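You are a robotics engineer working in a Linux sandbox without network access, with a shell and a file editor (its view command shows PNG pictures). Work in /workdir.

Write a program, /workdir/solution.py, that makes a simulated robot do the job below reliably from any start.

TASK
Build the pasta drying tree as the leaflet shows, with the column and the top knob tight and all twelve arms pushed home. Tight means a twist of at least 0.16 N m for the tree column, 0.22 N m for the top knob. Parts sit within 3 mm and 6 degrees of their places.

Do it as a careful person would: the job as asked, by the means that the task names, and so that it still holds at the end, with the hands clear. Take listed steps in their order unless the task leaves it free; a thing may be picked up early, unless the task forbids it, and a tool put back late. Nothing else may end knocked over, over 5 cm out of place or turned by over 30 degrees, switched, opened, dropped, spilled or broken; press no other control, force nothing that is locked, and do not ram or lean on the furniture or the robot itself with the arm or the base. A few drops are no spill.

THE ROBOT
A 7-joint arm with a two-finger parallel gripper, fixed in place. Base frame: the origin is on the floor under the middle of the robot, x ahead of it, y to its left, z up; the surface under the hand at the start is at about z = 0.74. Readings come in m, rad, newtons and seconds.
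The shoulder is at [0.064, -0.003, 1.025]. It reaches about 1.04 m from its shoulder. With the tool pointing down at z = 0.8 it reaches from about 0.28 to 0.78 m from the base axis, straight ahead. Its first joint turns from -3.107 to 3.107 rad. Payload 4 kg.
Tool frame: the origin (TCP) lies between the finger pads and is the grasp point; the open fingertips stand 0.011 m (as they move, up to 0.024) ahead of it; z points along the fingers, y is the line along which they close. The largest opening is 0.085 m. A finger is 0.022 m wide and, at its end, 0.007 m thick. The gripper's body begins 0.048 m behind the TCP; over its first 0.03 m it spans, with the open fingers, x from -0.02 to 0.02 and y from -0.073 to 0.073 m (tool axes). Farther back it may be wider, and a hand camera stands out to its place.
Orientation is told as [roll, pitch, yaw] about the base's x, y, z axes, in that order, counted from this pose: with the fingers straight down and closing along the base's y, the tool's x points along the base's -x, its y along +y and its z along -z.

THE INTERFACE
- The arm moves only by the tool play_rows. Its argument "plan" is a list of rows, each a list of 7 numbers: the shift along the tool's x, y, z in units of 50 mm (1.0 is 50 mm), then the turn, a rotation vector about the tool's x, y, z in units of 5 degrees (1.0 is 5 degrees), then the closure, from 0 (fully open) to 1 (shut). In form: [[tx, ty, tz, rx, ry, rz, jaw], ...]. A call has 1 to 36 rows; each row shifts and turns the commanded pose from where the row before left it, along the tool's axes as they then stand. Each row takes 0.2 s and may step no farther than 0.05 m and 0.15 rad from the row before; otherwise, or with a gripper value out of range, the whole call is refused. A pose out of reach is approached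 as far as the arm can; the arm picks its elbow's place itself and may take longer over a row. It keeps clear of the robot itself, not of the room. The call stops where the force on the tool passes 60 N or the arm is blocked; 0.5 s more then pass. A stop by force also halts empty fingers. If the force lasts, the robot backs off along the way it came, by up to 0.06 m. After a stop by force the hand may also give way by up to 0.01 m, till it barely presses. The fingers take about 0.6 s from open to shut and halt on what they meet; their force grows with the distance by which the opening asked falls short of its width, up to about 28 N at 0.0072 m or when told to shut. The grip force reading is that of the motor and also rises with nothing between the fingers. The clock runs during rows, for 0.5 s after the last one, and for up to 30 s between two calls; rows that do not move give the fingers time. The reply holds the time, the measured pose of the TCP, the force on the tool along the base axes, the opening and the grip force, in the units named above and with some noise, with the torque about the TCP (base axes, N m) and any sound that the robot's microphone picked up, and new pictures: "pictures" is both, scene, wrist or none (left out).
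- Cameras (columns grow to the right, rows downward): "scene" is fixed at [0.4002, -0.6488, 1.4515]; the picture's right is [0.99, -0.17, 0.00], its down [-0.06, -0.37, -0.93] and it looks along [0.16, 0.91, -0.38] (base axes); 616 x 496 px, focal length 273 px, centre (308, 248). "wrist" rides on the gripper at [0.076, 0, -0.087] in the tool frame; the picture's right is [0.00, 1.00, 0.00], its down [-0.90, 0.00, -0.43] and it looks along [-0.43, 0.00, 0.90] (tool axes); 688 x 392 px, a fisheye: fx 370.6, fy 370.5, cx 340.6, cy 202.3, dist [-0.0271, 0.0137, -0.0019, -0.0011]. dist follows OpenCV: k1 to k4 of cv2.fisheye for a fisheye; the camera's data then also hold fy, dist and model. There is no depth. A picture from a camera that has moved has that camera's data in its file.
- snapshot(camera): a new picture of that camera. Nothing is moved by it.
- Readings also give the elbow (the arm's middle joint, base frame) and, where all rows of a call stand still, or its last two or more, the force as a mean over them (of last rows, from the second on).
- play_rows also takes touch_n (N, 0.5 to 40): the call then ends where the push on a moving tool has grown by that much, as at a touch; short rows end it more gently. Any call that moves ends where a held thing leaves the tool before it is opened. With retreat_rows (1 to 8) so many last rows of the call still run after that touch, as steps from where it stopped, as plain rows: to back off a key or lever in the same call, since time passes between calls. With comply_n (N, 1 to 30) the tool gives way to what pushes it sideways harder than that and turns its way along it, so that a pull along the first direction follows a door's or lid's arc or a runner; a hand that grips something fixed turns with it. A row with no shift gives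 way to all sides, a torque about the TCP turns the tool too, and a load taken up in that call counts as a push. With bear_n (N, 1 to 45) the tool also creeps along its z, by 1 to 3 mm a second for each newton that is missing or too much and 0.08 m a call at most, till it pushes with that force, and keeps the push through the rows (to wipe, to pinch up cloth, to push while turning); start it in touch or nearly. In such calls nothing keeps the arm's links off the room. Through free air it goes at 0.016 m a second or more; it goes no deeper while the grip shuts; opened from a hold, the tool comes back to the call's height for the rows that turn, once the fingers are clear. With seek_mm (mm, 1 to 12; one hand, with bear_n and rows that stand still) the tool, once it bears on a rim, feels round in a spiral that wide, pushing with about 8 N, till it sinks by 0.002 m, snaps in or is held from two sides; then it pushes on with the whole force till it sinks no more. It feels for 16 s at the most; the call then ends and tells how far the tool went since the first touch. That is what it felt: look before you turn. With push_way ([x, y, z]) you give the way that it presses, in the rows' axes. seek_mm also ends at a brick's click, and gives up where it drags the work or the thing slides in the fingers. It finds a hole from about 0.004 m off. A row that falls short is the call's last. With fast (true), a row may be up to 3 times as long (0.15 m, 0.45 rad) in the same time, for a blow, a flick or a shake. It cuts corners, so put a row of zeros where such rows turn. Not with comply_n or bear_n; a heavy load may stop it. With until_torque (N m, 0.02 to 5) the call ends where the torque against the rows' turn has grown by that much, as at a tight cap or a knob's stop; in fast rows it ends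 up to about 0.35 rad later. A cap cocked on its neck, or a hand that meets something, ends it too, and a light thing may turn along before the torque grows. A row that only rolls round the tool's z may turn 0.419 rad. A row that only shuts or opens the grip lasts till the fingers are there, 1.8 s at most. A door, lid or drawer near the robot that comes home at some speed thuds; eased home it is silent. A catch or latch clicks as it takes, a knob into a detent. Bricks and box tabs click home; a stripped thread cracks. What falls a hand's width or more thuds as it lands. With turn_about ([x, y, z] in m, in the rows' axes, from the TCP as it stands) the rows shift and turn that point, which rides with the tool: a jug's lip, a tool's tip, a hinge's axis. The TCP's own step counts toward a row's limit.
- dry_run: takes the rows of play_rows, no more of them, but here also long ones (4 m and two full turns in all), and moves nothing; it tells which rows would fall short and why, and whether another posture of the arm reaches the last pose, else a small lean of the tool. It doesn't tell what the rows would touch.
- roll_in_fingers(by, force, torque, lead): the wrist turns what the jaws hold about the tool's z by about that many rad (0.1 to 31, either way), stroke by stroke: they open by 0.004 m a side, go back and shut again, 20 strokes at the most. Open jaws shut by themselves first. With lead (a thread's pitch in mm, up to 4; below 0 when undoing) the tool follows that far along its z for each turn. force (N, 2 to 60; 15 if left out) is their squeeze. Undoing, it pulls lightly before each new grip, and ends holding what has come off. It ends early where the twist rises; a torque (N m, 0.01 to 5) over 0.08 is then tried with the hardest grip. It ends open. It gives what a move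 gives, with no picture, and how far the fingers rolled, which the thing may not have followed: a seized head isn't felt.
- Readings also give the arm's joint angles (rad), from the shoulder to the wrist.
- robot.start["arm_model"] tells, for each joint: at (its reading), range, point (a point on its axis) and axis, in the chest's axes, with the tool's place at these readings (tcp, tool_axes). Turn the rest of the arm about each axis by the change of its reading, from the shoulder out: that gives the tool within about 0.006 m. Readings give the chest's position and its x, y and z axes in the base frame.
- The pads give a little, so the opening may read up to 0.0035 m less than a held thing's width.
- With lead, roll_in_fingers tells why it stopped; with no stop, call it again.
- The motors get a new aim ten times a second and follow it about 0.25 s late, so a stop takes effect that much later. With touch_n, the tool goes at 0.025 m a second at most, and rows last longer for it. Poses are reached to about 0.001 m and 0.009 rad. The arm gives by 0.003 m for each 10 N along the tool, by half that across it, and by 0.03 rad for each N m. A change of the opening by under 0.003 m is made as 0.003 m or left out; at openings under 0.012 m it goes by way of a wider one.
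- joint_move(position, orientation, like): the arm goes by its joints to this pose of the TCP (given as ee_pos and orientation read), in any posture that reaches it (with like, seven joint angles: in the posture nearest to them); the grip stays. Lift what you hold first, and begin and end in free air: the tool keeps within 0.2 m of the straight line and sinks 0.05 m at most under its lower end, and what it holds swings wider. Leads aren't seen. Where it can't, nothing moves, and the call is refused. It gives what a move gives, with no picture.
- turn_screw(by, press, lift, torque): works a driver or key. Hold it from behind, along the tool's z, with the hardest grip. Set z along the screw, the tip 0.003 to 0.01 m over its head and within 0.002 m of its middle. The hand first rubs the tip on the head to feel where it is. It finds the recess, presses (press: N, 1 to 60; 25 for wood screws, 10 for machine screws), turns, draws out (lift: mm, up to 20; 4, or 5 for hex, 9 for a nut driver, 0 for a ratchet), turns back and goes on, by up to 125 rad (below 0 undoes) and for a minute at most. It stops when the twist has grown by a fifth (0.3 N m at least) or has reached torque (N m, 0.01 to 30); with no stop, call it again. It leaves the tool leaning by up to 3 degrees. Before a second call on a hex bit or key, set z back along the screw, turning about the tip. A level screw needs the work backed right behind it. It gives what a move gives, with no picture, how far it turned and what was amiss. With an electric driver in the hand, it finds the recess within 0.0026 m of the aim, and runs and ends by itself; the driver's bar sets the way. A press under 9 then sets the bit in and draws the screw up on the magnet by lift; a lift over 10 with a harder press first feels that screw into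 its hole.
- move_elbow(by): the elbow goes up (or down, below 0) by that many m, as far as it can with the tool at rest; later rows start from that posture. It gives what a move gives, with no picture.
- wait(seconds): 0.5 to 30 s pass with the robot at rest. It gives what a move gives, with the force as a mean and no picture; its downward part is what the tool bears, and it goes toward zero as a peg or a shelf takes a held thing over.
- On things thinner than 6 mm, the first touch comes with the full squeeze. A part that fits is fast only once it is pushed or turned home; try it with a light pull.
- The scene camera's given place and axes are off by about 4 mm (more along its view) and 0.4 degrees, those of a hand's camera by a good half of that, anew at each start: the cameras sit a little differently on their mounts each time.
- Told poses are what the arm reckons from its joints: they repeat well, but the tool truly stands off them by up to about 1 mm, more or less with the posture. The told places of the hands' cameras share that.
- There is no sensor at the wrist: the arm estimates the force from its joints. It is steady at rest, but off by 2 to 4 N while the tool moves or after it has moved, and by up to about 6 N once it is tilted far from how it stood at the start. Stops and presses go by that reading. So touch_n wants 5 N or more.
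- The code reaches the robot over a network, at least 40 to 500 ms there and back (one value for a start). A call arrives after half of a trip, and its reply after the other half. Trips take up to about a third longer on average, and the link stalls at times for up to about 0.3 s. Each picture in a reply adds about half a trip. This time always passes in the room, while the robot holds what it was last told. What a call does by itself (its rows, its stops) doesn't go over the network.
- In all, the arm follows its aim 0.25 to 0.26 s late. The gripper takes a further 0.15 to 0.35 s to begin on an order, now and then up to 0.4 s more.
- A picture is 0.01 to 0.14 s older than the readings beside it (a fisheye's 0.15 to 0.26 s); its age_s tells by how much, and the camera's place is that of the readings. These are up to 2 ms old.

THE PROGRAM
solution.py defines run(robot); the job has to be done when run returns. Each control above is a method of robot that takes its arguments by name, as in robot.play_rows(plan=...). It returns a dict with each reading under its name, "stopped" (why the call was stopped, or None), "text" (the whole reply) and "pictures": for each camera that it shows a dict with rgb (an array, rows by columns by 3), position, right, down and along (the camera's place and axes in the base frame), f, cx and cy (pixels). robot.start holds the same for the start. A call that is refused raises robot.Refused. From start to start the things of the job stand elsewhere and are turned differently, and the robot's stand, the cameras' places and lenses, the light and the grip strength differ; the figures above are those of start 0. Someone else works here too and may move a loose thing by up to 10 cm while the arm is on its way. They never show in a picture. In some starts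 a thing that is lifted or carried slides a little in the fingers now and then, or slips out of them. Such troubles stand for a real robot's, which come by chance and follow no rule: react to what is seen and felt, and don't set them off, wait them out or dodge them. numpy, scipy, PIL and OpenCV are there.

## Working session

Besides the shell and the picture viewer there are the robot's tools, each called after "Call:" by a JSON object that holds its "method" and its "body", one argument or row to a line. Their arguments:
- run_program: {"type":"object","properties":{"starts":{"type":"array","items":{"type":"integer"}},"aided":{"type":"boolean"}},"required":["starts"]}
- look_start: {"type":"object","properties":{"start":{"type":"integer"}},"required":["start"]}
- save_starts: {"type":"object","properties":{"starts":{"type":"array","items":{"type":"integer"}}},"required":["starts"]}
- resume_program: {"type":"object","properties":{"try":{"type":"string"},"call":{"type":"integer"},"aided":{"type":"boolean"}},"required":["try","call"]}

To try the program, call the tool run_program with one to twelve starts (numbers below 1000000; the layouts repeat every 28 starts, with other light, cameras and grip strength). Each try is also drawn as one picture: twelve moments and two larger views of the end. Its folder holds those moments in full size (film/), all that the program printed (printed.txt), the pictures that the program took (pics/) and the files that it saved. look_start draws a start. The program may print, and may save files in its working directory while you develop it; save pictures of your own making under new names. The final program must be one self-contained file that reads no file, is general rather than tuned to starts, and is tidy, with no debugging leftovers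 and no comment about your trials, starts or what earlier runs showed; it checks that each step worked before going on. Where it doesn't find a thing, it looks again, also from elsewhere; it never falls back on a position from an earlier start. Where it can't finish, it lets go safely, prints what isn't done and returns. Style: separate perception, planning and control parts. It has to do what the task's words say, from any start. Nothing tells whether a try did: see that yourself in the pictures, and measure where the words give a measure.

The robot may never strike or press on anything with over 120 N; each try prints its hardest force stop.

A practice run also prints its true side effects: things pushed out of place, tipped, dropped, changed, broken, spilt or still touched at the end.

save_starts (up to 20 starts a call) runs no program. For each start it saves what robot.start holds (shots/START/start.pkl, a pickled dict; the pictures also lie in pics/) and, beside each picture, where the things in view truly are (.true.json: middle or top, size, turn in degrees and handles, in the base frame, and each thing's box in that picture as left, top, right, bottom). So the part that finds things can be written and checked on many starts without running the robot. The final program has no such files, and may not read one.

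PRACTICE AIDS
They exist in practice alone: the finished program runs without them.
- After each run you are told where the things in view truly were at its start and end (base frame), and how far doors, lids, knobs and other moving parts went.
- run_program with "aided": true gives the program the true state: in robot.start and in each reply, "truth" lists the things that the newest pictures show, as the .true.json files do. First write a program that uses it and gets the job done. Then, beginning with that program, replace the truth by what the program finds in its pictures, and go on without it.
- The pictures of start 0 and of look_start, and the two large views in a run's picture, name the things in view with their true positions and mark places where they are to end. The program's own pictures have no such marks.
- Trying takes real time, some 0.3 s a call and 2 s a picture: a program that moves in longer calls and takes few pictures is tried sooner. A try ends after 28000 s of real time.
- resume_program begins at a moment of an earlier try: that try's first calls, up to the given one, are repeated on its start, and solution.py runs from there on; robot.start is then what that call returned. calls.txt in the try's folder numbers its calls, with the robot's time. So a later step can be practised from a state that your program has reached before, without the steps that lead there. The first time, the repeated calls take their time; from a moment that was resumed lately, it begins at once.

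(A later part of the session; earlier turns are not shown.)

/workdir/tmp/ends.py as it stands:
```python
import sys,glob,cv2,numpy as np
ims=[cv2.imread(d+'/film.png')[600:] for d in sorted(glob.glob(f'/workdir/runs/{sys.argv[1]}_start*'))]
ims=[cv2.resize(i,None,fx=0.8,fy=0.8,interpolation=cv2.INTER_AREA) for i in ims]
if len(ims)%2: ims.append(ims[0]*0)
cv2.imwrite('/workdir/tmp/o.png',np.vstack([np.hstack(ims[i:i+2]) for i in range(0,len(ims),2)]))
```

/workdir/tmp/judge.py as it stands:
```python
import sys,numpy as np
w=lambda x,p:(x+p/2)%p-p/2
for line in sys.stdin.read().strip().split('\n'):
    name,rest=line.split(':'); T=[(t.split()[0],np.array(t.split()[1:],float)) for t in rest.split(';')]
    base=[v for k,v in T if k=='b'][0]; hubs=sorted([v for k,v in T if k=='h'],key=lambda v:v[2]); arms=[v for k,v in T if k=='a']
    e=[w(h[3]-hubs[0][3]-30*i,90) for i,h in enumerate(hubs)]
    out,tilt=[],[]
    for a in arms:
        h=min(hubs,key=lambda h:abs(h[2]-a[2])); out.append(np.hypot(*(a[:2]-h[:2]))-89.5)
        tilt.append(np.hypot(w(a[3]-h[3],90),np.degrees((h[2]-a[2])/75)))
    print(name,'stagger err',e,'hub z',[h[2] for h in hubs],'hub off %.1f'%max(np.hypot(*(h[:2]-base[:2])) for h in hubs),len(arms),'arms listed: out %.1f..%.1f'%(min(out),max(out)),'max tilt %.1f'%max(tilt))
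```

View /workdir/tmp/o.png

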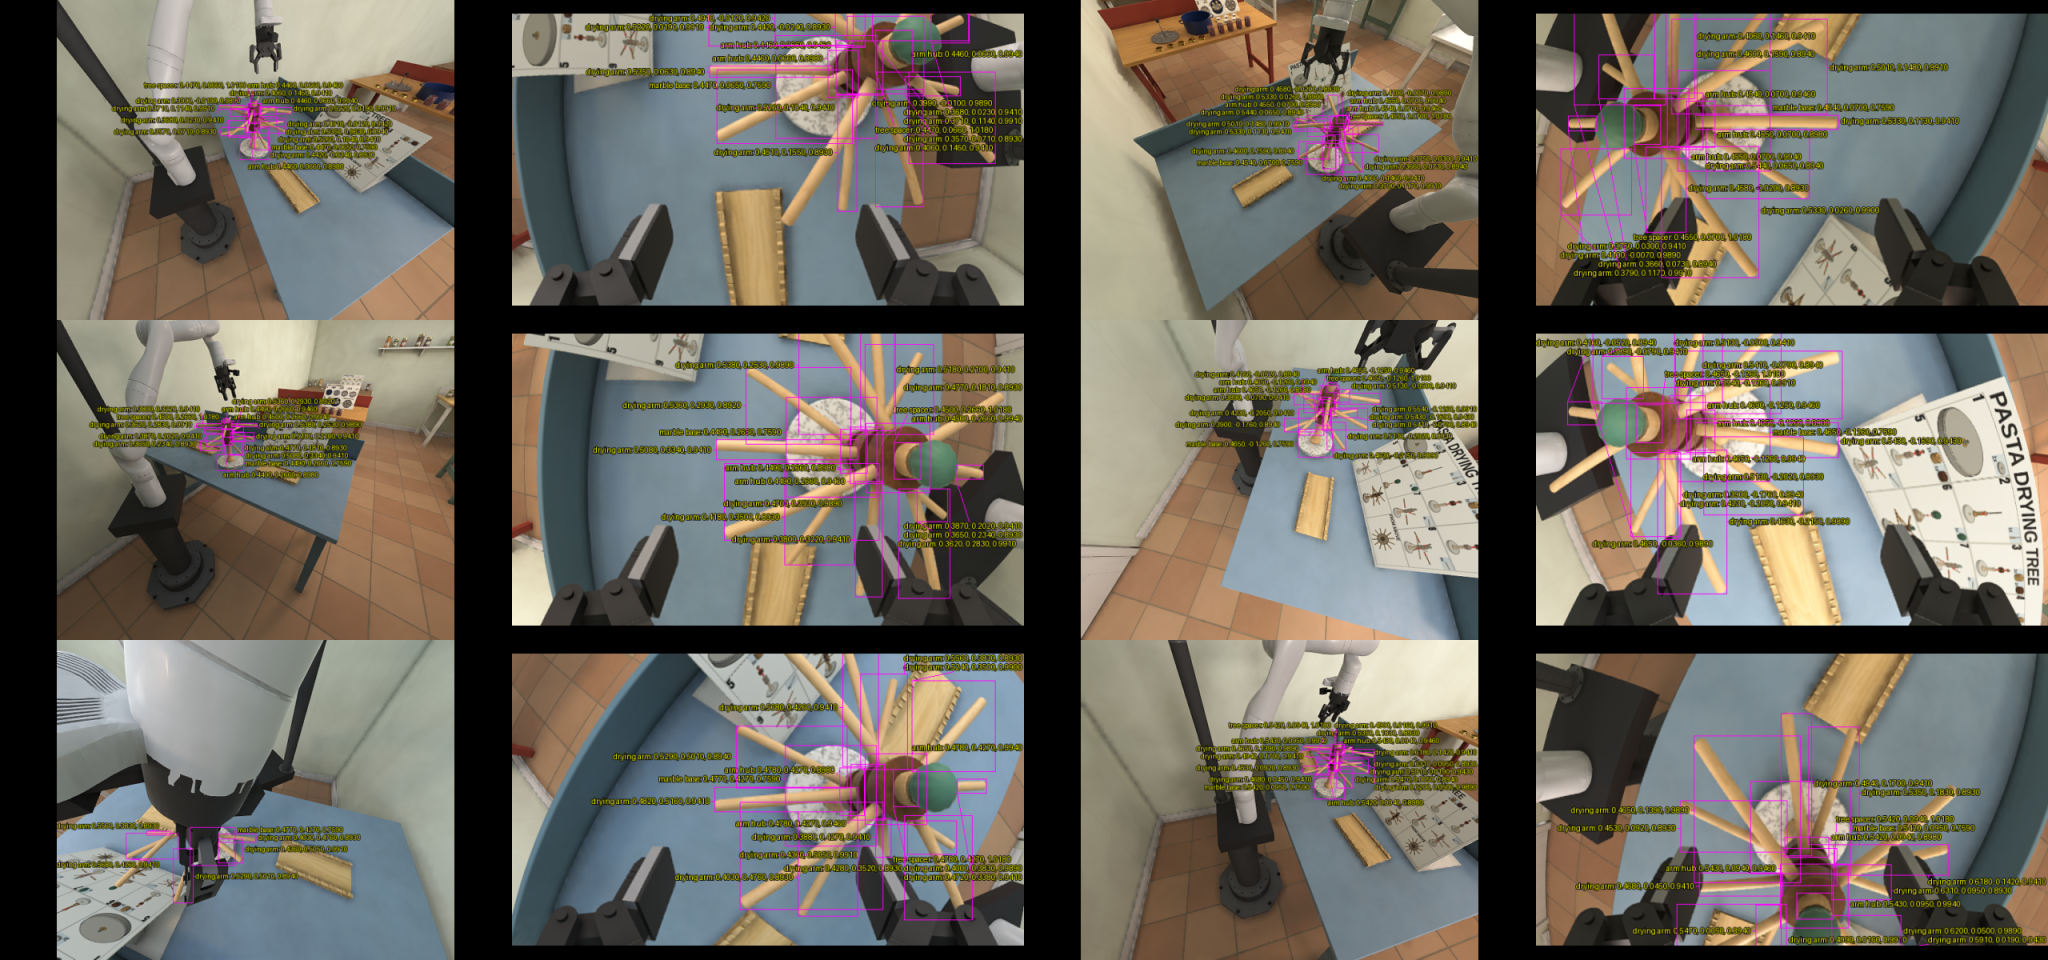

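```bash
cd /workdir && python3 tmp/judge.py <<'EOF'
649:b 447 65 759 3;h 446 66 994 58;a 399 -10 989 58;a 368 23 941 29;a 406 145 941 -64;a 371 114 991 147;h 446 66 946 28;a 491 -12 942 120;a 526 104 941 25;a 535 63 894 178;a 451 155 893 -93;h 446 66 898 -2;a 357 71 893 177;a 442 -24 893 -93;a 522 19 991 148
650:b 454 70 759 -90;h 454 70 946 30;a 375 30 941 26;a 501 148 991 59;a 460 159 894 -94;a 533 113 941 -151;h 455 70 994 149;a 406 146 941 -57;a 544 65 894 -3;a 410 -7 989 -120;a 366 73 894 -2;h 455 70 898 179;a 458 -20 893 -87;a 379 117 991 -32;a 533 26 990 -30
651:b 449 266 759 -45;h 450 266 994 -101;a 387 202 941 -135;a 470 353 989 77;a 477 181 893 -72;a 418 350 893 -70;h 449 266 946 49;a 518 210 941 -39;a 362 283 991 169;a 365 234 893 -159;a 380 322 941 142;h 449 266 898 109;a 508 334 941 -131;a 536 293 892 17;a 538 253 989 172
652:b 465 -126 759 14;h 465 -126 898 30;a 554 -126 991 180;a 389 -79 941 -32;a 543 -169 943 -29;a 513 -50 941 58;h 465 -126 994 -179;a 513 -202 893 123;a 390 -176 894 -146;a 541 -79 894 32;a 416 -52 894 124;h 465 -125 946 60;a 423 -205 941 63;a 465 -36 989 -90;a 463 -215 989 88
653:b 477 427 759 119;h 478 427 898 148;a 524 350 990 -59;a 529 501 894 -125;a 400 383 989 29;a 472 338 941 86;h 478 427 946 88;a 568 426 941 0;a 556 383 893 151;a 428 352 893 -124;a 436 505 991 118;h 478 427 994 29;a 403 476 893 147;a 388 427 941 -180;a 482 516 941 -93
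654:b 542 95 759 173;h 543 94 946 33;a 453 92 893 1;a 468 45 941 34;a 465 139 989 -30;a 494 170 941 -58;h 543 95 994 61;a 535 183 893 95;a 547 5 894 -87;a 499 16 991 -119;a 618 142 941 32;h 542 94 898 92;a 631 95 893 -179;a 591 19 943 123;a 620 50 989 149
EOF
cmp solution.py tmp/final_086.py && echo same
```

```text
649 stagger err [np.float64(0.0), np.float64(0.0), np.float64(0.0)] hub z [np.float64(898.0), np.float64(946.0), np.float64(994.0)] hub off 1.4 11 arms listed: out -1.0..0.6 max tilt 4.9
650 stagger err [np.float64(0.0), np.float64(1.0), np.float64(0.0)] hub z [np.float64(898.0), np.float64(946.0), np.float64(994.0)] hub off 1.0 11 arms listed: out -1.0..1.1 max tilt 5.5
651 stagger err [np.float64(0.0), np.float64(0.0), np.float64(0.0)] hub z [np.float64(898.0), np.float64(946.0), np.float64(994.0)] hub off 1.0 11 arms listed: out -0.6..1.6 max tilt 5.5
652 stagger err [np.float64(0.0), np.float64(0.0), np.float64(1.0)] hub z [np.float64(898.0), np.float64(946.0), np.float64(994.0)] hub off 1.0 11 arms listed: out -0.7..0.9 max tilt 5.0
653 stagger err [np.float64(0.0), np.float64(0.0), np.float64(1.0)] hub z [np.float64(898.0), np.float64(946.0), np.float64(994.0)] hub off 1.0 11 arms listed: out -0.9..0.6 max tilt 4.9
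654 stagger err [np.float64(0.0), np.float64(1.0), np.float64(-1.0)] hub z [np.float64(898.0), np.float64(946.0), np.float64(994.0)] hub off 1.4 11 arms listed: out -0.5..0.9 max tilt 4.9
same
```

Call:
{"method": "run_program", "body": {
  "starts": [655,656,657,658,659,660]
}}

```text
start 655: the program ran to its end; ended at 1630 s after 594 calls; force stops 0; side effects: none; picture: runs/087_start655/film.png
truly, at the start (base frame, m): marble base middle [0.378, 0.407, 0.759], turned -45.0 degrees; arm hub middle [0.029, 0.598, 0.754], turned -159.0 degrees; tree spacer middle [0.583, 0.042, 0.75], turned -69.0 degrees; drying arm middle [0.105, 0.74, 0.762], turned 45.0 degrees; drying arm middle [0.135, 0.71, 0.762], turned 45.0 degrees; drying arm middle [0.166, 0.68, 0.762], turned 45.0 degrees; drying arm middle [0.197, 0.648, 0.762], turned 45.0 degrees; arm hub middle [0.187, 0.492, 0.754], turned 97.0 degrees; tree spacer middle [0.334, 0.222, 0.75], turned 97.0 degrees; drying arm middle [0.11, 0.834, 0.746], turned -139.0 degrees; drying arm middle [0.443, 0.652, 0.746], turned -66.0 degrees; drying arm middle [0.569, 0.295, 0.762], turned 49.0 degrees; drying arm middle [0.571, 0.409, 0.746], turned -118.0 degrees; arm hub middle [0.29, 0.28, 0.754], turned -141.0 degrees; tree spacer middle [0.43, 0.286, 0.75], turned 36.0 degrees; drying arm middle [0.519, 0.164, 0.746], turned 139.0 degrees
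truly, at the end (base frame, m): marble base middle [0.378, 0.406, 0.759], turned -45.0 degrees; arm hub middle [0.378, 0.405, 0.994], turned -175.0 degrees; tree spacer middle [0.378, 0.406, 1.018], turned 36.0 degrees; drying arm middle [0.415, 0.487, 0.941], turned -115.0 degrees; drying arm middle [0.289, 0.396, 0.989], turned 6.0 degrees; drying arm middle [0.458, 0.367, 0.941], turned 154.0 degrees; drying arm middle [0.295, 0.441, 0.941], turned -23.0 degrees; arm hub middle [0.378, 0.406, 0.946], turned -114.0 degrees; drying arm middle [0.467, 0.414, 0.99], turned 6.0 degrees; drying arm middle [0.433, 0.336, 0.895], turned -52.0 degrees; drying arm middle [0.325, 0.479, 0.893], turned 126.0 degrees; drying arm middle [0.451, 0.459, 0.893], turned 35.0 degrees; arm hub middle [0.378, 0.407, 0.898], turned 36.0 degrees; drying arm middle [0.307, 0.353, 0.893], turned 38.0 degrees; drying arm middle [0.343, 0.324, 0.941], turned 67.0 degrees; drying arm middle [0.369, 0.494, 0.989], turned 96.0 degrees
Trouble while fitting the middle hub: the hub has left the fingers.
The tree is built.

start 656: the program ran to its end; ended at 1416 s after 562 calls; force stops 0; side effects: none; picture: runs/087_start656/film.png
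truly, at the start (base frame, m): marble base middle [0.334, 0.255, 0.759], turned 28.0 degrees; arm hub middle [0.051, 0.512, 0.754], turned -70.0 degrees; tree spacer middle [0.449, 0.05, 0.75], turned -153.0 degrees; drying arm middle [0.15, 0.639, 0.762], turned 43.0 degrees; drying arm middle [0.18, 0.607, 0.762], turned 43.0 degrees; drying arm middle [0.209, 0.576, 0.762], turned 43.0 degrees; drying arm middle [0.073, 0.702, 0.749], turned -45.0 degrees; arm hub middle [0.08, 0.402, 0.754], turned -78.0 degrees; tree spacer middle [0.394, 0.102, 0.75], turned -110.0 degrees; drying arm middle [-0.013, 0.553, 0.746], turned 43.0 degrees; drying arm middle [0.459, 0.559, 0.746], turned -22.0 degrees; drying arm middle [0.612, 0.013, 0.746], turned -59.0 degrees; drying arm middle [0.608, 0.188, 0.763], turned -125.0 degrees; arm hub middle [0.216, 0.399, 0.754], turned -118.0 degrees; tree spacer middle [0.561, -0.017, 0.75], turned -43.0 degrees; drying arm middle [0.668, 0.289, 0.746], turned -54.0 degrees
truly, at the end (base frame, m): marble base middle [0.335, 0.253, 0.759], turned 26.0 degrees; arm hub middle [0.335, 0.252, 0.994], turned -123.0 degrees; tree spacer middle [0.335, 0.253, 0.97], turned -124.0 degrees; drying arm middle [0.386, 0.326, 0.991], turned -125.0 degrees; drying arm middle [0.411, 0.205, 0.99], turned -32.0 degrees; drying arm middle [0.413, 0.296, 0.941], turned 29.0 degrees; drying arm middle [0.288, 0.329, 0.941], turned 122.0 degrees; arm hub middle [0.335, 0.252, 0.946], turned -151.0 degrees; drying arm middle [0.256, 0.21, 0.941], turned 28.0 degrees; drying arm middle [0.244, 0.258, 0.895], turned -3.0 degrees; drying arm middle [0.257, 0.297, 0.989], turned -29.0 degrees; drying arm middle [0.424, 0.246, 0.893], turned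 175.0 degrees; arm hub middle [0.335, 0.253, 0.898], turned -2.0 degrees; tree spacer middle [0.335, 0.253, 1.018], turned -28.0 degrees; drying arm middle [0.333, 0.164, 0.894], turned 89.0 degrees; drying arm middle [0.38, 0.175, 0.943], turned -60.0 degrees
Trouble while fitting arm 4 of the bottom hub: the arm has shifted in the fingers.
The tree is built.

start 657: the program ran to its end; ended at 1393 s after 565 calls; force stops 0; side effects: none; picture: runs/087_start657/film.png
truly, at the start (base frame, m): marble base middle [0.375, 0.314, 0.759], turned 41.0 degrees; arm hub middle [0.124, 0.429, 0.754], turned -143.0 degrees; tree spacer middle [0.217, 0.346, 0.75], turned -58.0 degrees; drying arm middle [0.087, 0.816, 0.749], turned -95.0 degrees; drying arm middle [0.13, 0.699, 0.762], turned 48.0 degrees; drying arm middle [0.162, 0.67, 0.762], turned 48.0 degrees; drying arm middle [-0.043, 0.684, 0.746], turned -43.0 degrees; arm hub middle [0.412, 0.537, 0.754], turned 74.0 degrees; tree spacer middle [0.266, 0.227, 0.75], turned -99.0 degrees; drying arm middle [0.226, 0.613, 0.762], turned 48.0 degrees; drying arm middle [0.319, 0.594, 0.746], turned -118.0 degrees; drying arm middle [0.445, 0.108, 0.746], turned -43.0 degrees; drying arm middle [0.571, 0.185, 0.762], turned 48.0 degrees; arm hub middle [0.253, 0.457, 0.754], turned 37.0 degrees; tree spacer middle [0.317, 0.187, 0.75], turned 73.0 degrees; drying arm middle [0.456, 0.395, 0.746], turned -43.0 degrees
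truly, at the end (base frame, m): marble base middle [0.375, 0.311, 0.759], turned 37.0 degrees; arm hub middle [0.375, 0.311, 0.994], turned -109.0 degrees; tree spacer middle [0.375, 0.31, 1.018], turned -72.0 degrees; drying arm middle [0.346, 0.226, 0.989], turned -109.0 degrees; drying arm middle [0.29, 0.34, 0.989], turned -19.0 degrees; drying arm middle [0.403, 0.395, 0.991], turned -108.0 degrees; drying arm middle [0.431, 0.242, 0.941], turned -52.0 degrees; arm hub middle [0.375, 0.311, 0.946], turned -139.0 degrees; drying arm middle [0.31, 0.25, 0.941], turned 44.0 degrees; drying arm middle [0.459, 0.28, 0.989], turned 160.0 degrees; drying arm middle [0.463, 0.324, 0.893], turned 8.0 degrees; drying arm middle [0.356, 0.398, 0.894], turned 103.0 degrees; arm hub middle [0.375, 0.311, 0.898], turned 11.0 degrees; drying arm middle [0.396, 0.224, 0.894], turned -75.0 degrees; drying arm middle [0.287, 0.294, 0.893], turned -169.0 degrees; drying arm middle [0.317, 0.379, 0.941], turned 130.0 degrees
Trouble while fitting the bottom hub: the hub is no longer where it was seen.
The tree is built.

start 658: the program ran to its end; ended at 1552 s after 593 calls; force stops 0; side effects: none; picture: runs/087_start658/film.png
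truly, at the start (base frame, m): marble base middle [0.422, 0.345, 0.759], turned -138.0 degrees; arm hub middle [-0.04, 0.519, 0.754], turned 115.0 degrees; tree spacer middle [0.398, 0.066, 0.75], turned 9.0 degrees; drying arm middle [0.1, 0.693, 0.762], turned 46.0 degrees; drying arm middle [0.238, 0.65, 0.76], turned 46.0 degrees; drying arm middle [0.142, 0.486, 0.746], turned 130.0 degrees; drying arm middle [-0.011, 0.737, 0.746], turned -173.0 degrees; arm hub middle [0.022, 0.446, 0.754], turned -133.0 degrees; tree spacer middle [0.281, 0.187, 0.75], turned -154.0 degrees; drying arm middle [0.236, 0.416, 0.746], turned -139.0 degrees; drying arm middle [0.255, 0.543, 0.762], turned 46.0 degrees; drying arm middle [0.623, 0.36, 0.746], turned 115.0 degrees; drying arm middle [0.677, 0.014, 0.746], turned -138.0 degrees; arm hub middle [0.113, 0.386, 0.754], turned -156.0 degrees; tree spacer middle [0.512, -0.052, 0.75], turned 159.0 degrees; drying arm middle [0.342, 0.449, 0.746], turned 53.0 degrees
truly, at the end (base frame, m): marble base middle [0.422, 0.345, 0.759], turned -139.0 degrees; arm hub middle [0.422, 0.345, 0.994], turned 179.0 degrees; drying arm middle [0.333, 0.344, 0.99], turned 1.0 degrees; drying arm middle [0.426, 0.434, 0.991], turned -92.0 degrees; drying arm middle [0.345, 0.39, 0.943], turned 149.0 degrees; drying arm middle [0.422, 0.255, 0.989], turned 90.0 degrees; arm hub middle [0.422, 0.345, 0.946], turned 151.0 degrees; drying arm middle [0.461, 0.265, 0.894], turned 116.0 degrees; drying arm middle [0.345, 0.299, 0.895], turned -149.0 degrees; drying arm middle [0.374, 0.42, 0.893], turned -57.0 degrees; drying arm middle [0.469, 0.421, 0.941], turned 58.0 degrees; arm hub middle [0.421, 0.345, 0.898], turned 29.0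 degrees; tree spacer middle [0.422, 0.345, 1.018], turned -143.0 degrees; drying arm middle [0.499, 0.389, 0.893], turned 30.0 degrees; drying arm middle [0.501, 0.303, 0.941], turned -28.0 degrees; drying arm middle [0.512, 0.343, 0.991], turned -1.0 degrees
Trouble while fitting arm 4 of the bottom hub: the arm has left the fingers.
Trouble while fitting arm 4 of the top hub: the arm has shifted in the fingers.
The tree is built.

start 659: the program ran to its end; ended at 1656 s after 679 calls; force stops 0; side effects: none; picture: runs/087_start659/film.png
truly, at the start (base frame, m): marble base middle [0.254, 0.368, 0.759], turned -58.0 degrees; arm hub middle [0.054, 0.401, 0.754], turned -10.0 degrees; tree spacer middle [0.447, 0.32, 0.75], turned -45.0 degrees; drying arm middle [0.146, 0.721, 0.762], turned -135.0 degrees; drying arm middle [0.05, 0.8, 0.746], turned 50.0 degrees; drying arm middle [-0.12, 0.68, 0.746], turned 43.0 degrees; drying arm middle [0.143, 0.656, 0.762], turned 45.0 degrees; arm hub middle [-0.028, 0.569, 0.754], turned 140.0 degrees; tree spacer middle [0.385, 0.206, 0.75], turned 21.0 degrees; drying arm middle [0.172, 0.627, 0.762], turned 45.0 degrees; drying arm middle [0.332, 0.612, 0.746], turned -161.0 degrees; drying arm middle [0.504, 0.266, 0.762], turned 50.0 degrees; drying arm middle [0.537, 0.239, 0.762], turned 50.0 degrees; arm hub middle [0.142, 0.493, 0.754], turned -165.0 degrees; tree spacer middle [0.327, 0.134, 0.75], turned -76.0 degrees; drying arm middle [0.555, 0.154, 0.762], turned 66.0 degrees
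truly, at the end (base frame, m): marble base middle [0.254, 0.368, 0.759], turned -58.0 degrees; arm hub middle [0.254, 0.369, 0.946], turned 141.0 degrees; drying arm middle [0.272, 0.456, 0.989], turned 78.0 degrees; drying arm middle [0.167, 0.386, 0.991], turned -11.0 degrees; drying arm middle [0.342, 0.353, 0.989], turned -10.0 degrees; drying arm middle [0.202, 0.297, 0.941], turned 55.0 degrees; arm hub middle [0.254, 0.369, 0.994], turned 80.0 degrees; drying arm middle [0.226, 0.453, 0.893], turned -72.0 degrees; drying arm middle [0.169, 0.342, 0.893], turned -164.0 degrees; drying arm middle [0.338, 0.4, 0.893], turned 21.0 degrees; drying arm middle [0.287, 0.285, 0.894], turned -69.0 degrees; arm hub middle [0.255, 0.368, 0.898], turned -160.0 degrees; tree spacer middle [0.255, 0.368, 1.018], turned -1.0 degrees; drying arm middle [0.186, 0.427, 0.941], turned 139.0 degrees; drying arm middle [0.238, 0.281, 0.991], turned -101.0 degrees; drying arm middle [0.324, 0.312, 0.943], turned 141.0 degrees
Trouble while fitting arm 1 of the bottom hub: the arm has shifted in the fingers.
Trouble while fitting arm 4 of the bottom hub: the arm is no longer where it was seen.
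Trouble while fitting arm 2 of the top hub: the arm has shifted in the fingers.
Trouble while fitting arm 2 of the top hub: the arm had to be set down askew.
The tree is built.

start 660: the program ran to its end; ended at 1689 s after 670 calls; force stops 0; side effects: none; picture: runs/087_start660/film.png
truly, at the start (base frame, m): marble base middle [0.111, 0.317, 0.759], turned -129.0 degrees; arm hub middle [-0.255, 0.381, 0.754], turned -114.0 degrees; tree spacer middle [0.21, 0.516, 0.75], turned -28.0 degrees; drying arm middle [-0.068, 0.516, 0.746], turned -87.0 degrees; drying arm middle [0.054, 0.487, 0.746], turned 13.0 degrees; drying arm middle [-0.234, 0.52, 0.762], turned 94.0 degrees; drying arm middle [-0.392, 0.442, 0.746], turned 166.0 degrees; arm hub middle [-0.363, 0.347, 0.754], turned 35.0 degrees; tree spacer middle [0.596, 0.275, 0.75], turned 45.0 degrees; drying arm middle [-0.148, 0.525, 0.762], turned 94.0 degrees; drying arm middle [-0.386, 0.577, 0.746], turned -115.0 degrees; drying arm middle [0.42, 0.497, 0.752], turned -175.0 degrees; drying arm middle [0.379, 0.348, 0.746], turned -174.0 degrees; arm hub middle [-0.079, 0.375, 0.754], turned 121.0 degrees; tree spacer middle [0.564, 0.353, 0.75], turned 5.0 degrees; drying arm middle [0.222, 0.629, 0.746], turned 156.0 degrees
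truly, at the end (base frame, m): marble base middle [0.115, 0.315, 0.759], turned -133.0 degrees; arm hub middle [0.115, 0.315, 0.946], turned -137.0 degrees; drying arm middle [0.029, 0.292, 0.895], turned -165.0 degrees; drying arm middle [0.204, 0.329, 0.893], turned 9.0 degrees; drying arm middle [0.049, 0.254, 0.941], turned 43.0 degrees; drying arm middle [0.085, 0.23, 0.991], turned 71.0 degrees; arm hub middle [0.115, 0.315, 0.994], turned -19.0 degrees; drying arm middle [0.177, 0.379, 0.941], turned 46.0 degrees; drying arm middle [0.141, 0.4, 0.989], turned -107.0 degrees; drying arm middle [0.053, 0.379, 0.941], turned -46.0 degrees; drying arm middle [0.133, 0.226, 0.893], turned 101.0 degrees; arm hub middle [0.116, 0.314, 0.898], turned 12.0 degrees; tree spacer middle [0.115, 0.315, 1.018], turned 35.0 degrees; drying arm middle [0.174, 0.248, 0.941], turned 131.0 degrees; drying arm middle [0.199, 0.286, 0.989], turned 162.0 degrees; drying arm middle [0.102, 0.403, 0.893], turned 98.0 degrees
Trouble while fitting arm 4 of the middle hub: the robot refused joint_move: it found no way there; nothing moved.
Trouble while fitting arm 4 of the middle hub: the robot refused joint_move: it found no way there; nothing moved.
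The tree is built.
```

```bash
cd /workdir && python3 tmp/ends.py 087; python3 tmp/judge.py <<'EOF'
655:b 378 406 759 -45;h 378 405 994 -175;a 415 487 941 -115;a 289 396 989 6;a 458 367 941 154;a 295 441 941 -23;h 378 406 946 -114;a 467 414 990 6;a 433 336 895 -52;a 325 479 893 126;a 451 459 893 35;h 378 407 898 36;a 307 353 893 38;a 343 324 941 67;a 369 494 989 96
656:b 335 253 759 26;h 335 252 994 -123;a 386 326 991 -125;a 411 205 990 -32;a 413 296 941 29;a 288 329 941 122;h 335 252 946 -151;a 256 210 941 28;a 244 258 895 -3;a 257 297 989 -29;a 424 246 893 175;h 335 253 898 -2;a 333 164 894 89;a 380 175 943 -60
657:b 375 311 759 37;h 375 311 994 -109;a 346 226 989 -109;a 290 340 989 -19;a 403 395 991 -108;a 431 242 941 -52;h 375 311 946 -139;a 310 250 941 44;a 459 280 989 160;a 463 324 893 8;a 356 398 894 103;h 375 311 898 11;a 396 224 894 -75;a 287 294 893 -169;a 317 379 941 130
658:b 422 345 759 -139;h 422 345 994 179;a 333 344 990 1;a 426 434 991 -92;a 345 390 943 149;a 422 255 989 90;h 422 345 946 151;a 461 265 894 116;a 345 299 895 -149;a 374 420 893 -57;a 469 421 941 58;h 421 345 898 29;a 499 389 893 30;a 501 303 941 -28;a 512 343 991 -1
659:b 254 368 759 -58;h 254 369 946 141;a 272 456 989 78;a 167 386 991 -11;a 342 353 989 -10;a 202 297 941 55;h 254 369 994 80;a 226 453 893 -72;a 169 342 893 -164;a 338 400 893 21;a 287 285 894 -69;h 255 368 898 -160;a 186 427 941 139;a 238 281 991 -101;a 324 312 943 141
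660:b 115 315 759 -133;h 115 315 946 -137;a 29 292 895 -165;a 204 329 893 9;a 49 254 941 43;a 85 230 991 71;h 115 315 994 -19;a 177 379 941 46;a 141 400 989 -107;a 53 379 941 -46;a 133 226 893 101;h 116 314 898 12;a 174 248 941 131;a 199 286 989 162;a 102 403 893 98
EOF
grep -n -B6 -A10 "joint_move" runs/087_start660/calls.txt | cut -c1-200 | head -90
```

```text
655 stagger err [np.float64(0.0), np.float64(0.0), np.float64(-1.0)] hub z [np.float64(898.0), np.float64(946.0), np.float64(994.0)] hub off 1.0 11 arms listed: out -0.5..0.6 max tilt 4.3
656 stagger err [np.float64(0.0), np.float64(1.0), np.float64(-1.0)] hub z [np.float64(898.0), np.float64(946.0), np.float64(994.0)] hub off 1.0 10 arms listed: out -0.5..1.6 max tilt 5.5
657 stagger err [np.float64(0.0), np.float64(0.0), np.float64(0.0)] hub z [np.float64(898.0), np.float64(946.0), np.float64(994.0)] hub off 0.0 11 arms listed: out -1.0..0.3 max tilt 5.0
658 stagger err [np.float64(0.0), np.float64(2.0), np.float64(0.0)] hub z [np.float64(898.0), np.float64(946.0), np.float64(994.0)] hub off 1.0 11 arms listed: out -1.0..0.5 max tilt 5.5
659 stagger err [np.float64(0.0), np.float64(1.0), np.float64(0.0)] hub z [np.float64(898.0), np.float64(946.0), np.float64(994.0)] hub off 1.0 11 arms listed: out -0.9..0.8 max tilt 5.5
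660 stagger err [np.float64(0.0), np.float64(1.0), np.float64(-1.0)] hub z [np.float64(898.0), np.float64(946.0), np.float64(994.0)] hub off 1.4 11 arms listed: out -0.6..0.6 max tilt 5.5
```

View /workdir/tmp/o.png

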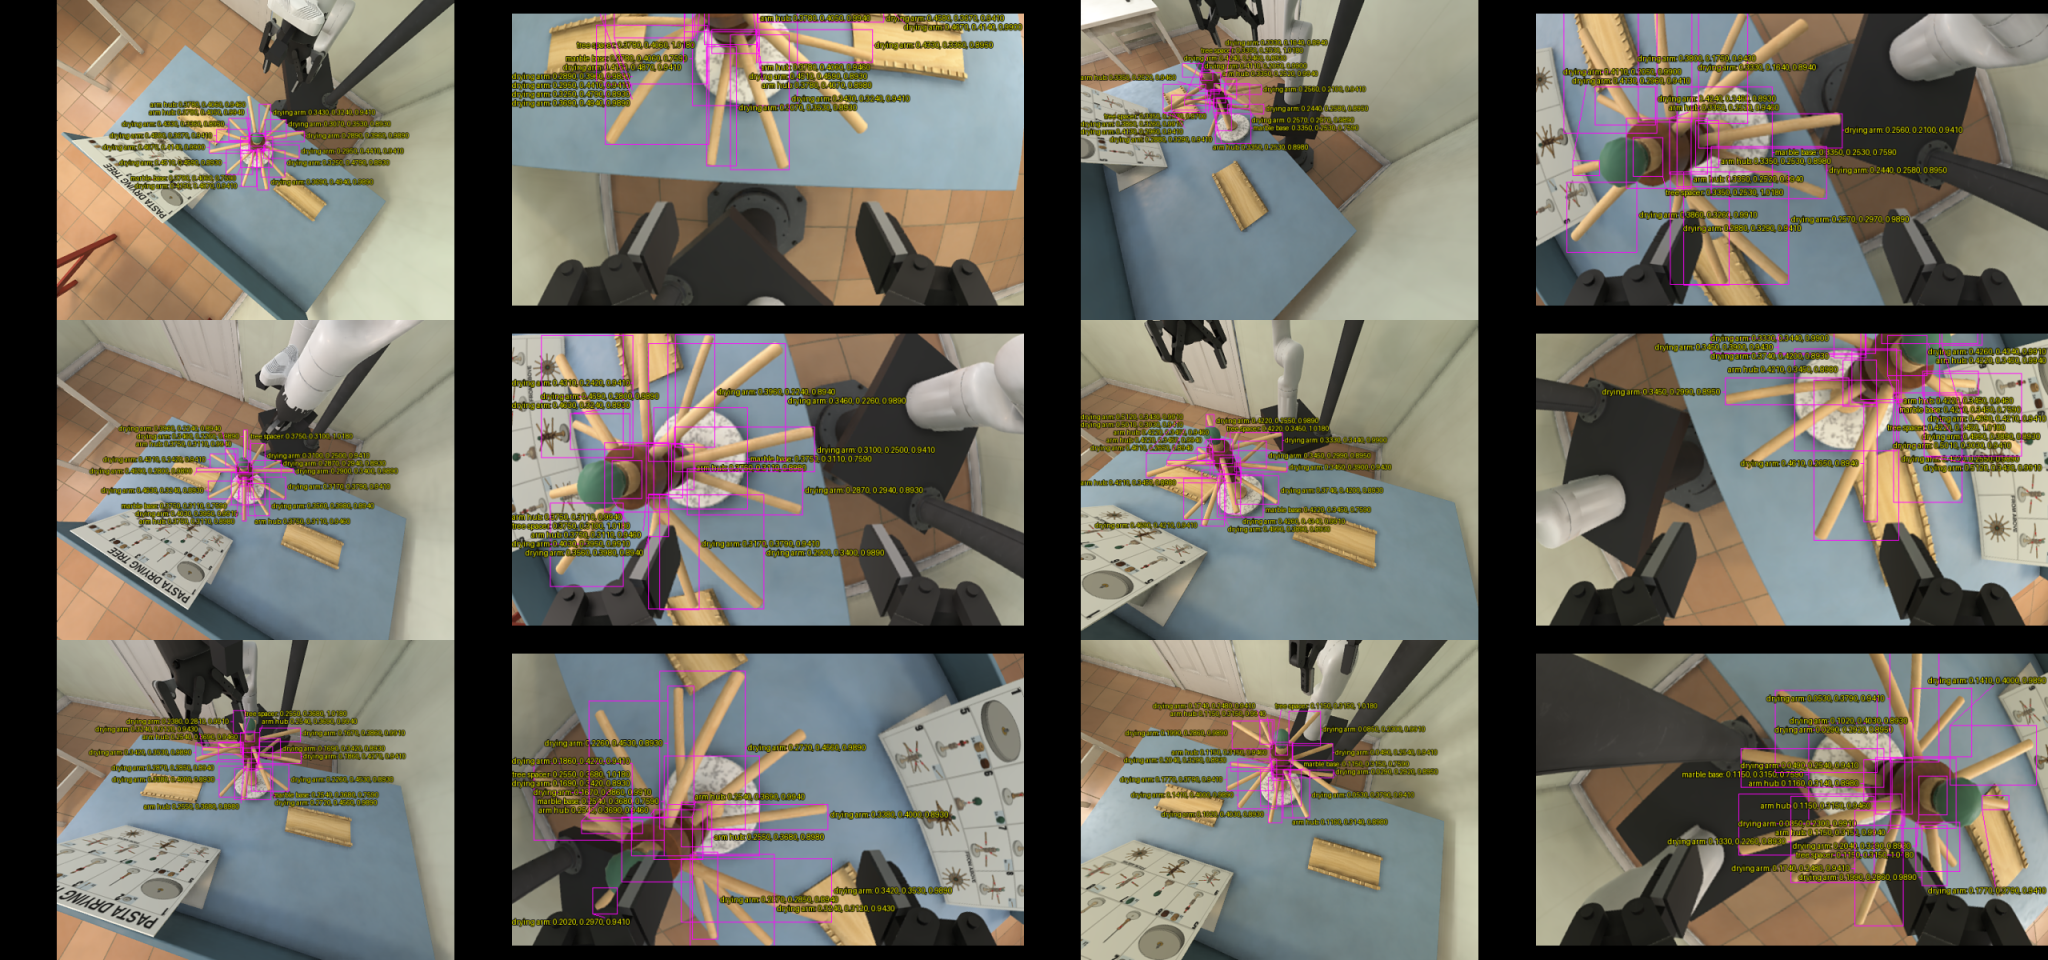

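```bash
cd /workdir && head -3 runs/087_start660/calls.txt | cut -c1-200; grep -n -i "elbow\|joint" runs/087_start660/calls.txt | cut -c1-160 | tail -60; grep -l "refused joint" runs/*/printed.txt; grep -c "joint_move" runs/08[367]*/calls.txt
```

```text
1 1.8 s play_rows
2 8.9 s play_rows
3 9.7 s play_rows
15:15 34.5 s move_elbow
26:26 66.3 s move_elbow
53:53 307.3 s move_elbow
73:73 343.5 s move_elbow
199:199 593.2 s move_elbow
218:218 812.3 s move_elbow
264:264 927.5 s move_elbow
395:395 1131.4 s move_elbow
450:450 1229.6 s move_elbow
453:453 1239.0 s move_elbow
454:454 1239.8 s move_elbow
457:457 1246.9 s move_elbow
460:460 1254.3 s move_elbow
461:461 1255.2 s move_elbow
462:462 1256.1 s move_elbow
469:469 1274.2 s move_elbow
518:518 1369.9 s move_elbow
542:542 1410.5 s move_elbow
586:586 1522.1 s move_elbow
607:607 1568.9 s move_elbow
621:621 1602.6 s move_elbow
645:645 1652.8 s move_elbow
647:647 1654.6 s move_elbow
runs/087_start660/printed.txt
runs/083_start643/calls.txt:0
runs/083_start644/calls.txt:0
runs/083_start645/calls.txt:1
runs/083_start646/calls.txt:0
runs/083_start647/calls.txt:0
runs/083_start648/calls.txt:0
runs/086_start649/calls.txt:0
runs/086_start650/calls.txt:0
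runs/086_start651/calls.txt:0
runs/086_start652/calls.txt:0
runs/086_start653/calls.txt:0
runs/086_start654/calls.txt:0
runs/087_start655/calls.txt:0
runs/087_start656/calls.txt:0
runs/087_start657/calls.txt:0
runs/087_start658/calls.txt:0
runs/087_start659/calls.txt:0
runs/087_start660/calls.txt:0
```

```bash
cd /workdir && cmp solution.py tmp/final_086.py && cmp solution.py runs/087_start660/solution.py && cmp solution.py runs/086_start649/solution.py && echo identical; python3 tmp/lint.py; sed -n 1,22p solution.py; grep -n -i "trace\|truth\|open(\|pickle\|debug\|todo\|start [0-9]\|trial\|sleep" solution.py; grep -n "print(" solution.py; grep -n "#" solution.py | grep -v "# ===" | cut -c1-150
```

```text
identical
2998 lines
"""Builds the pasta drying tree of the leaflet.

Order of the leaflet: column on the marble base; three times a hub and a spacer, each hub
turned 30 degrees further anticlockwise; the top knob; four arms per hub, from the bottom up.

Parts of this file: dimensions, geometry, perception, planning, control, the job.
All lengths are in metres, angles in radians, and places in the robot's base frame.
"""
import contextlib
import copy
import functools
import itertools
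from dataclasses import dataclass, field, replace

import cv2
import numpy as np
from scipy import ndimage
from scipy.spatial.transform import Rotation

# ======================================================================================
# Dimensions
# ======================================================================================
2881:            print(f"Trouble while {name}: {trouble}.")
2998:        print("Not done: " + "; ".join(name for name, _ in job.left) + "." if job.left else "The tree is built.")
21:# Dimensions
30:    profile: tuple          # (height, radius) along the outline of the coloured portion
31:    blocks: tuple           # (from, to, radius) of the cylinders that enclose the whole part
34:    slope: float = 0.0      # how its axis rises when it lies on its side
63:ARM_BEARING = 0.0125        # over what length a hole bears an arm that is home
65:FREE_DROP = 0.0085          # how far the column and the knob go over their screws before the threads meet
66:PROTRUSION = 0.0024         # how far an arm may be seen to stand out and still count as home
74:CAMERA_REACH = np.radians(52.5)     # how far off the tool's z the hand camera sees, past the fingers
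79:TORQUE_MET = "torque"       # the word in the reason of every stop at a torque that was asked for
99:# Geometry
362:# Perception: pictures and colours
474:# Perception: fitting the outlines of parts
552:    if part.kind is ARM:    # against a rack an arm may show by nothing but its pinker hue
874:# Perception: finding things on the table
1103:    mounted: list = field(default_factory=list)     # support stays 0 until a part has been seen on the tree
1105:    misses: list = field(default_factory=list)      # where a part was seen but could not be picked up
1194:# Planning: kinematics, clearances, paths
1248:    UPPER_ROOM, FORE_ROOM = 0.06, 0.1       # how far from the mast's axis the links pass
1336:    MARGINS = ((0.045, 0.25), (0.02, 0.2), (0.008, 0.04))   # the room wanted, and how fast it grows from the ends
1427:# Planning: grasps
1509:    keyed: bool = False     # only quarter turns about its z are alike
1515:    frame: Pose             # the part's pose once it is held, turned or reversed so that the grasp applies
1534:    or_else: "Held" = None  # how it may sit instead, while that is in doubt
1622:        square = np.abs(grasp_choices(part.kind)[0].axis[:, 2]) < 0.22     # else the fingers ride over it
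1887:# Control: rows for the arm and the fingers
2076:# Control: looking
2084:    sits: bool              # about as it was taken
2143:    # ---- the table
2229:    # ---- single parts
2289:    # ---- the tree
2396:# Control: handling the parts
2411:    # ---- taking and leaving
2554:    # ---- the parts on the axis of the tree
2651:    # ---- the threads
2717:    # ---- the arms
2832:# The job
```

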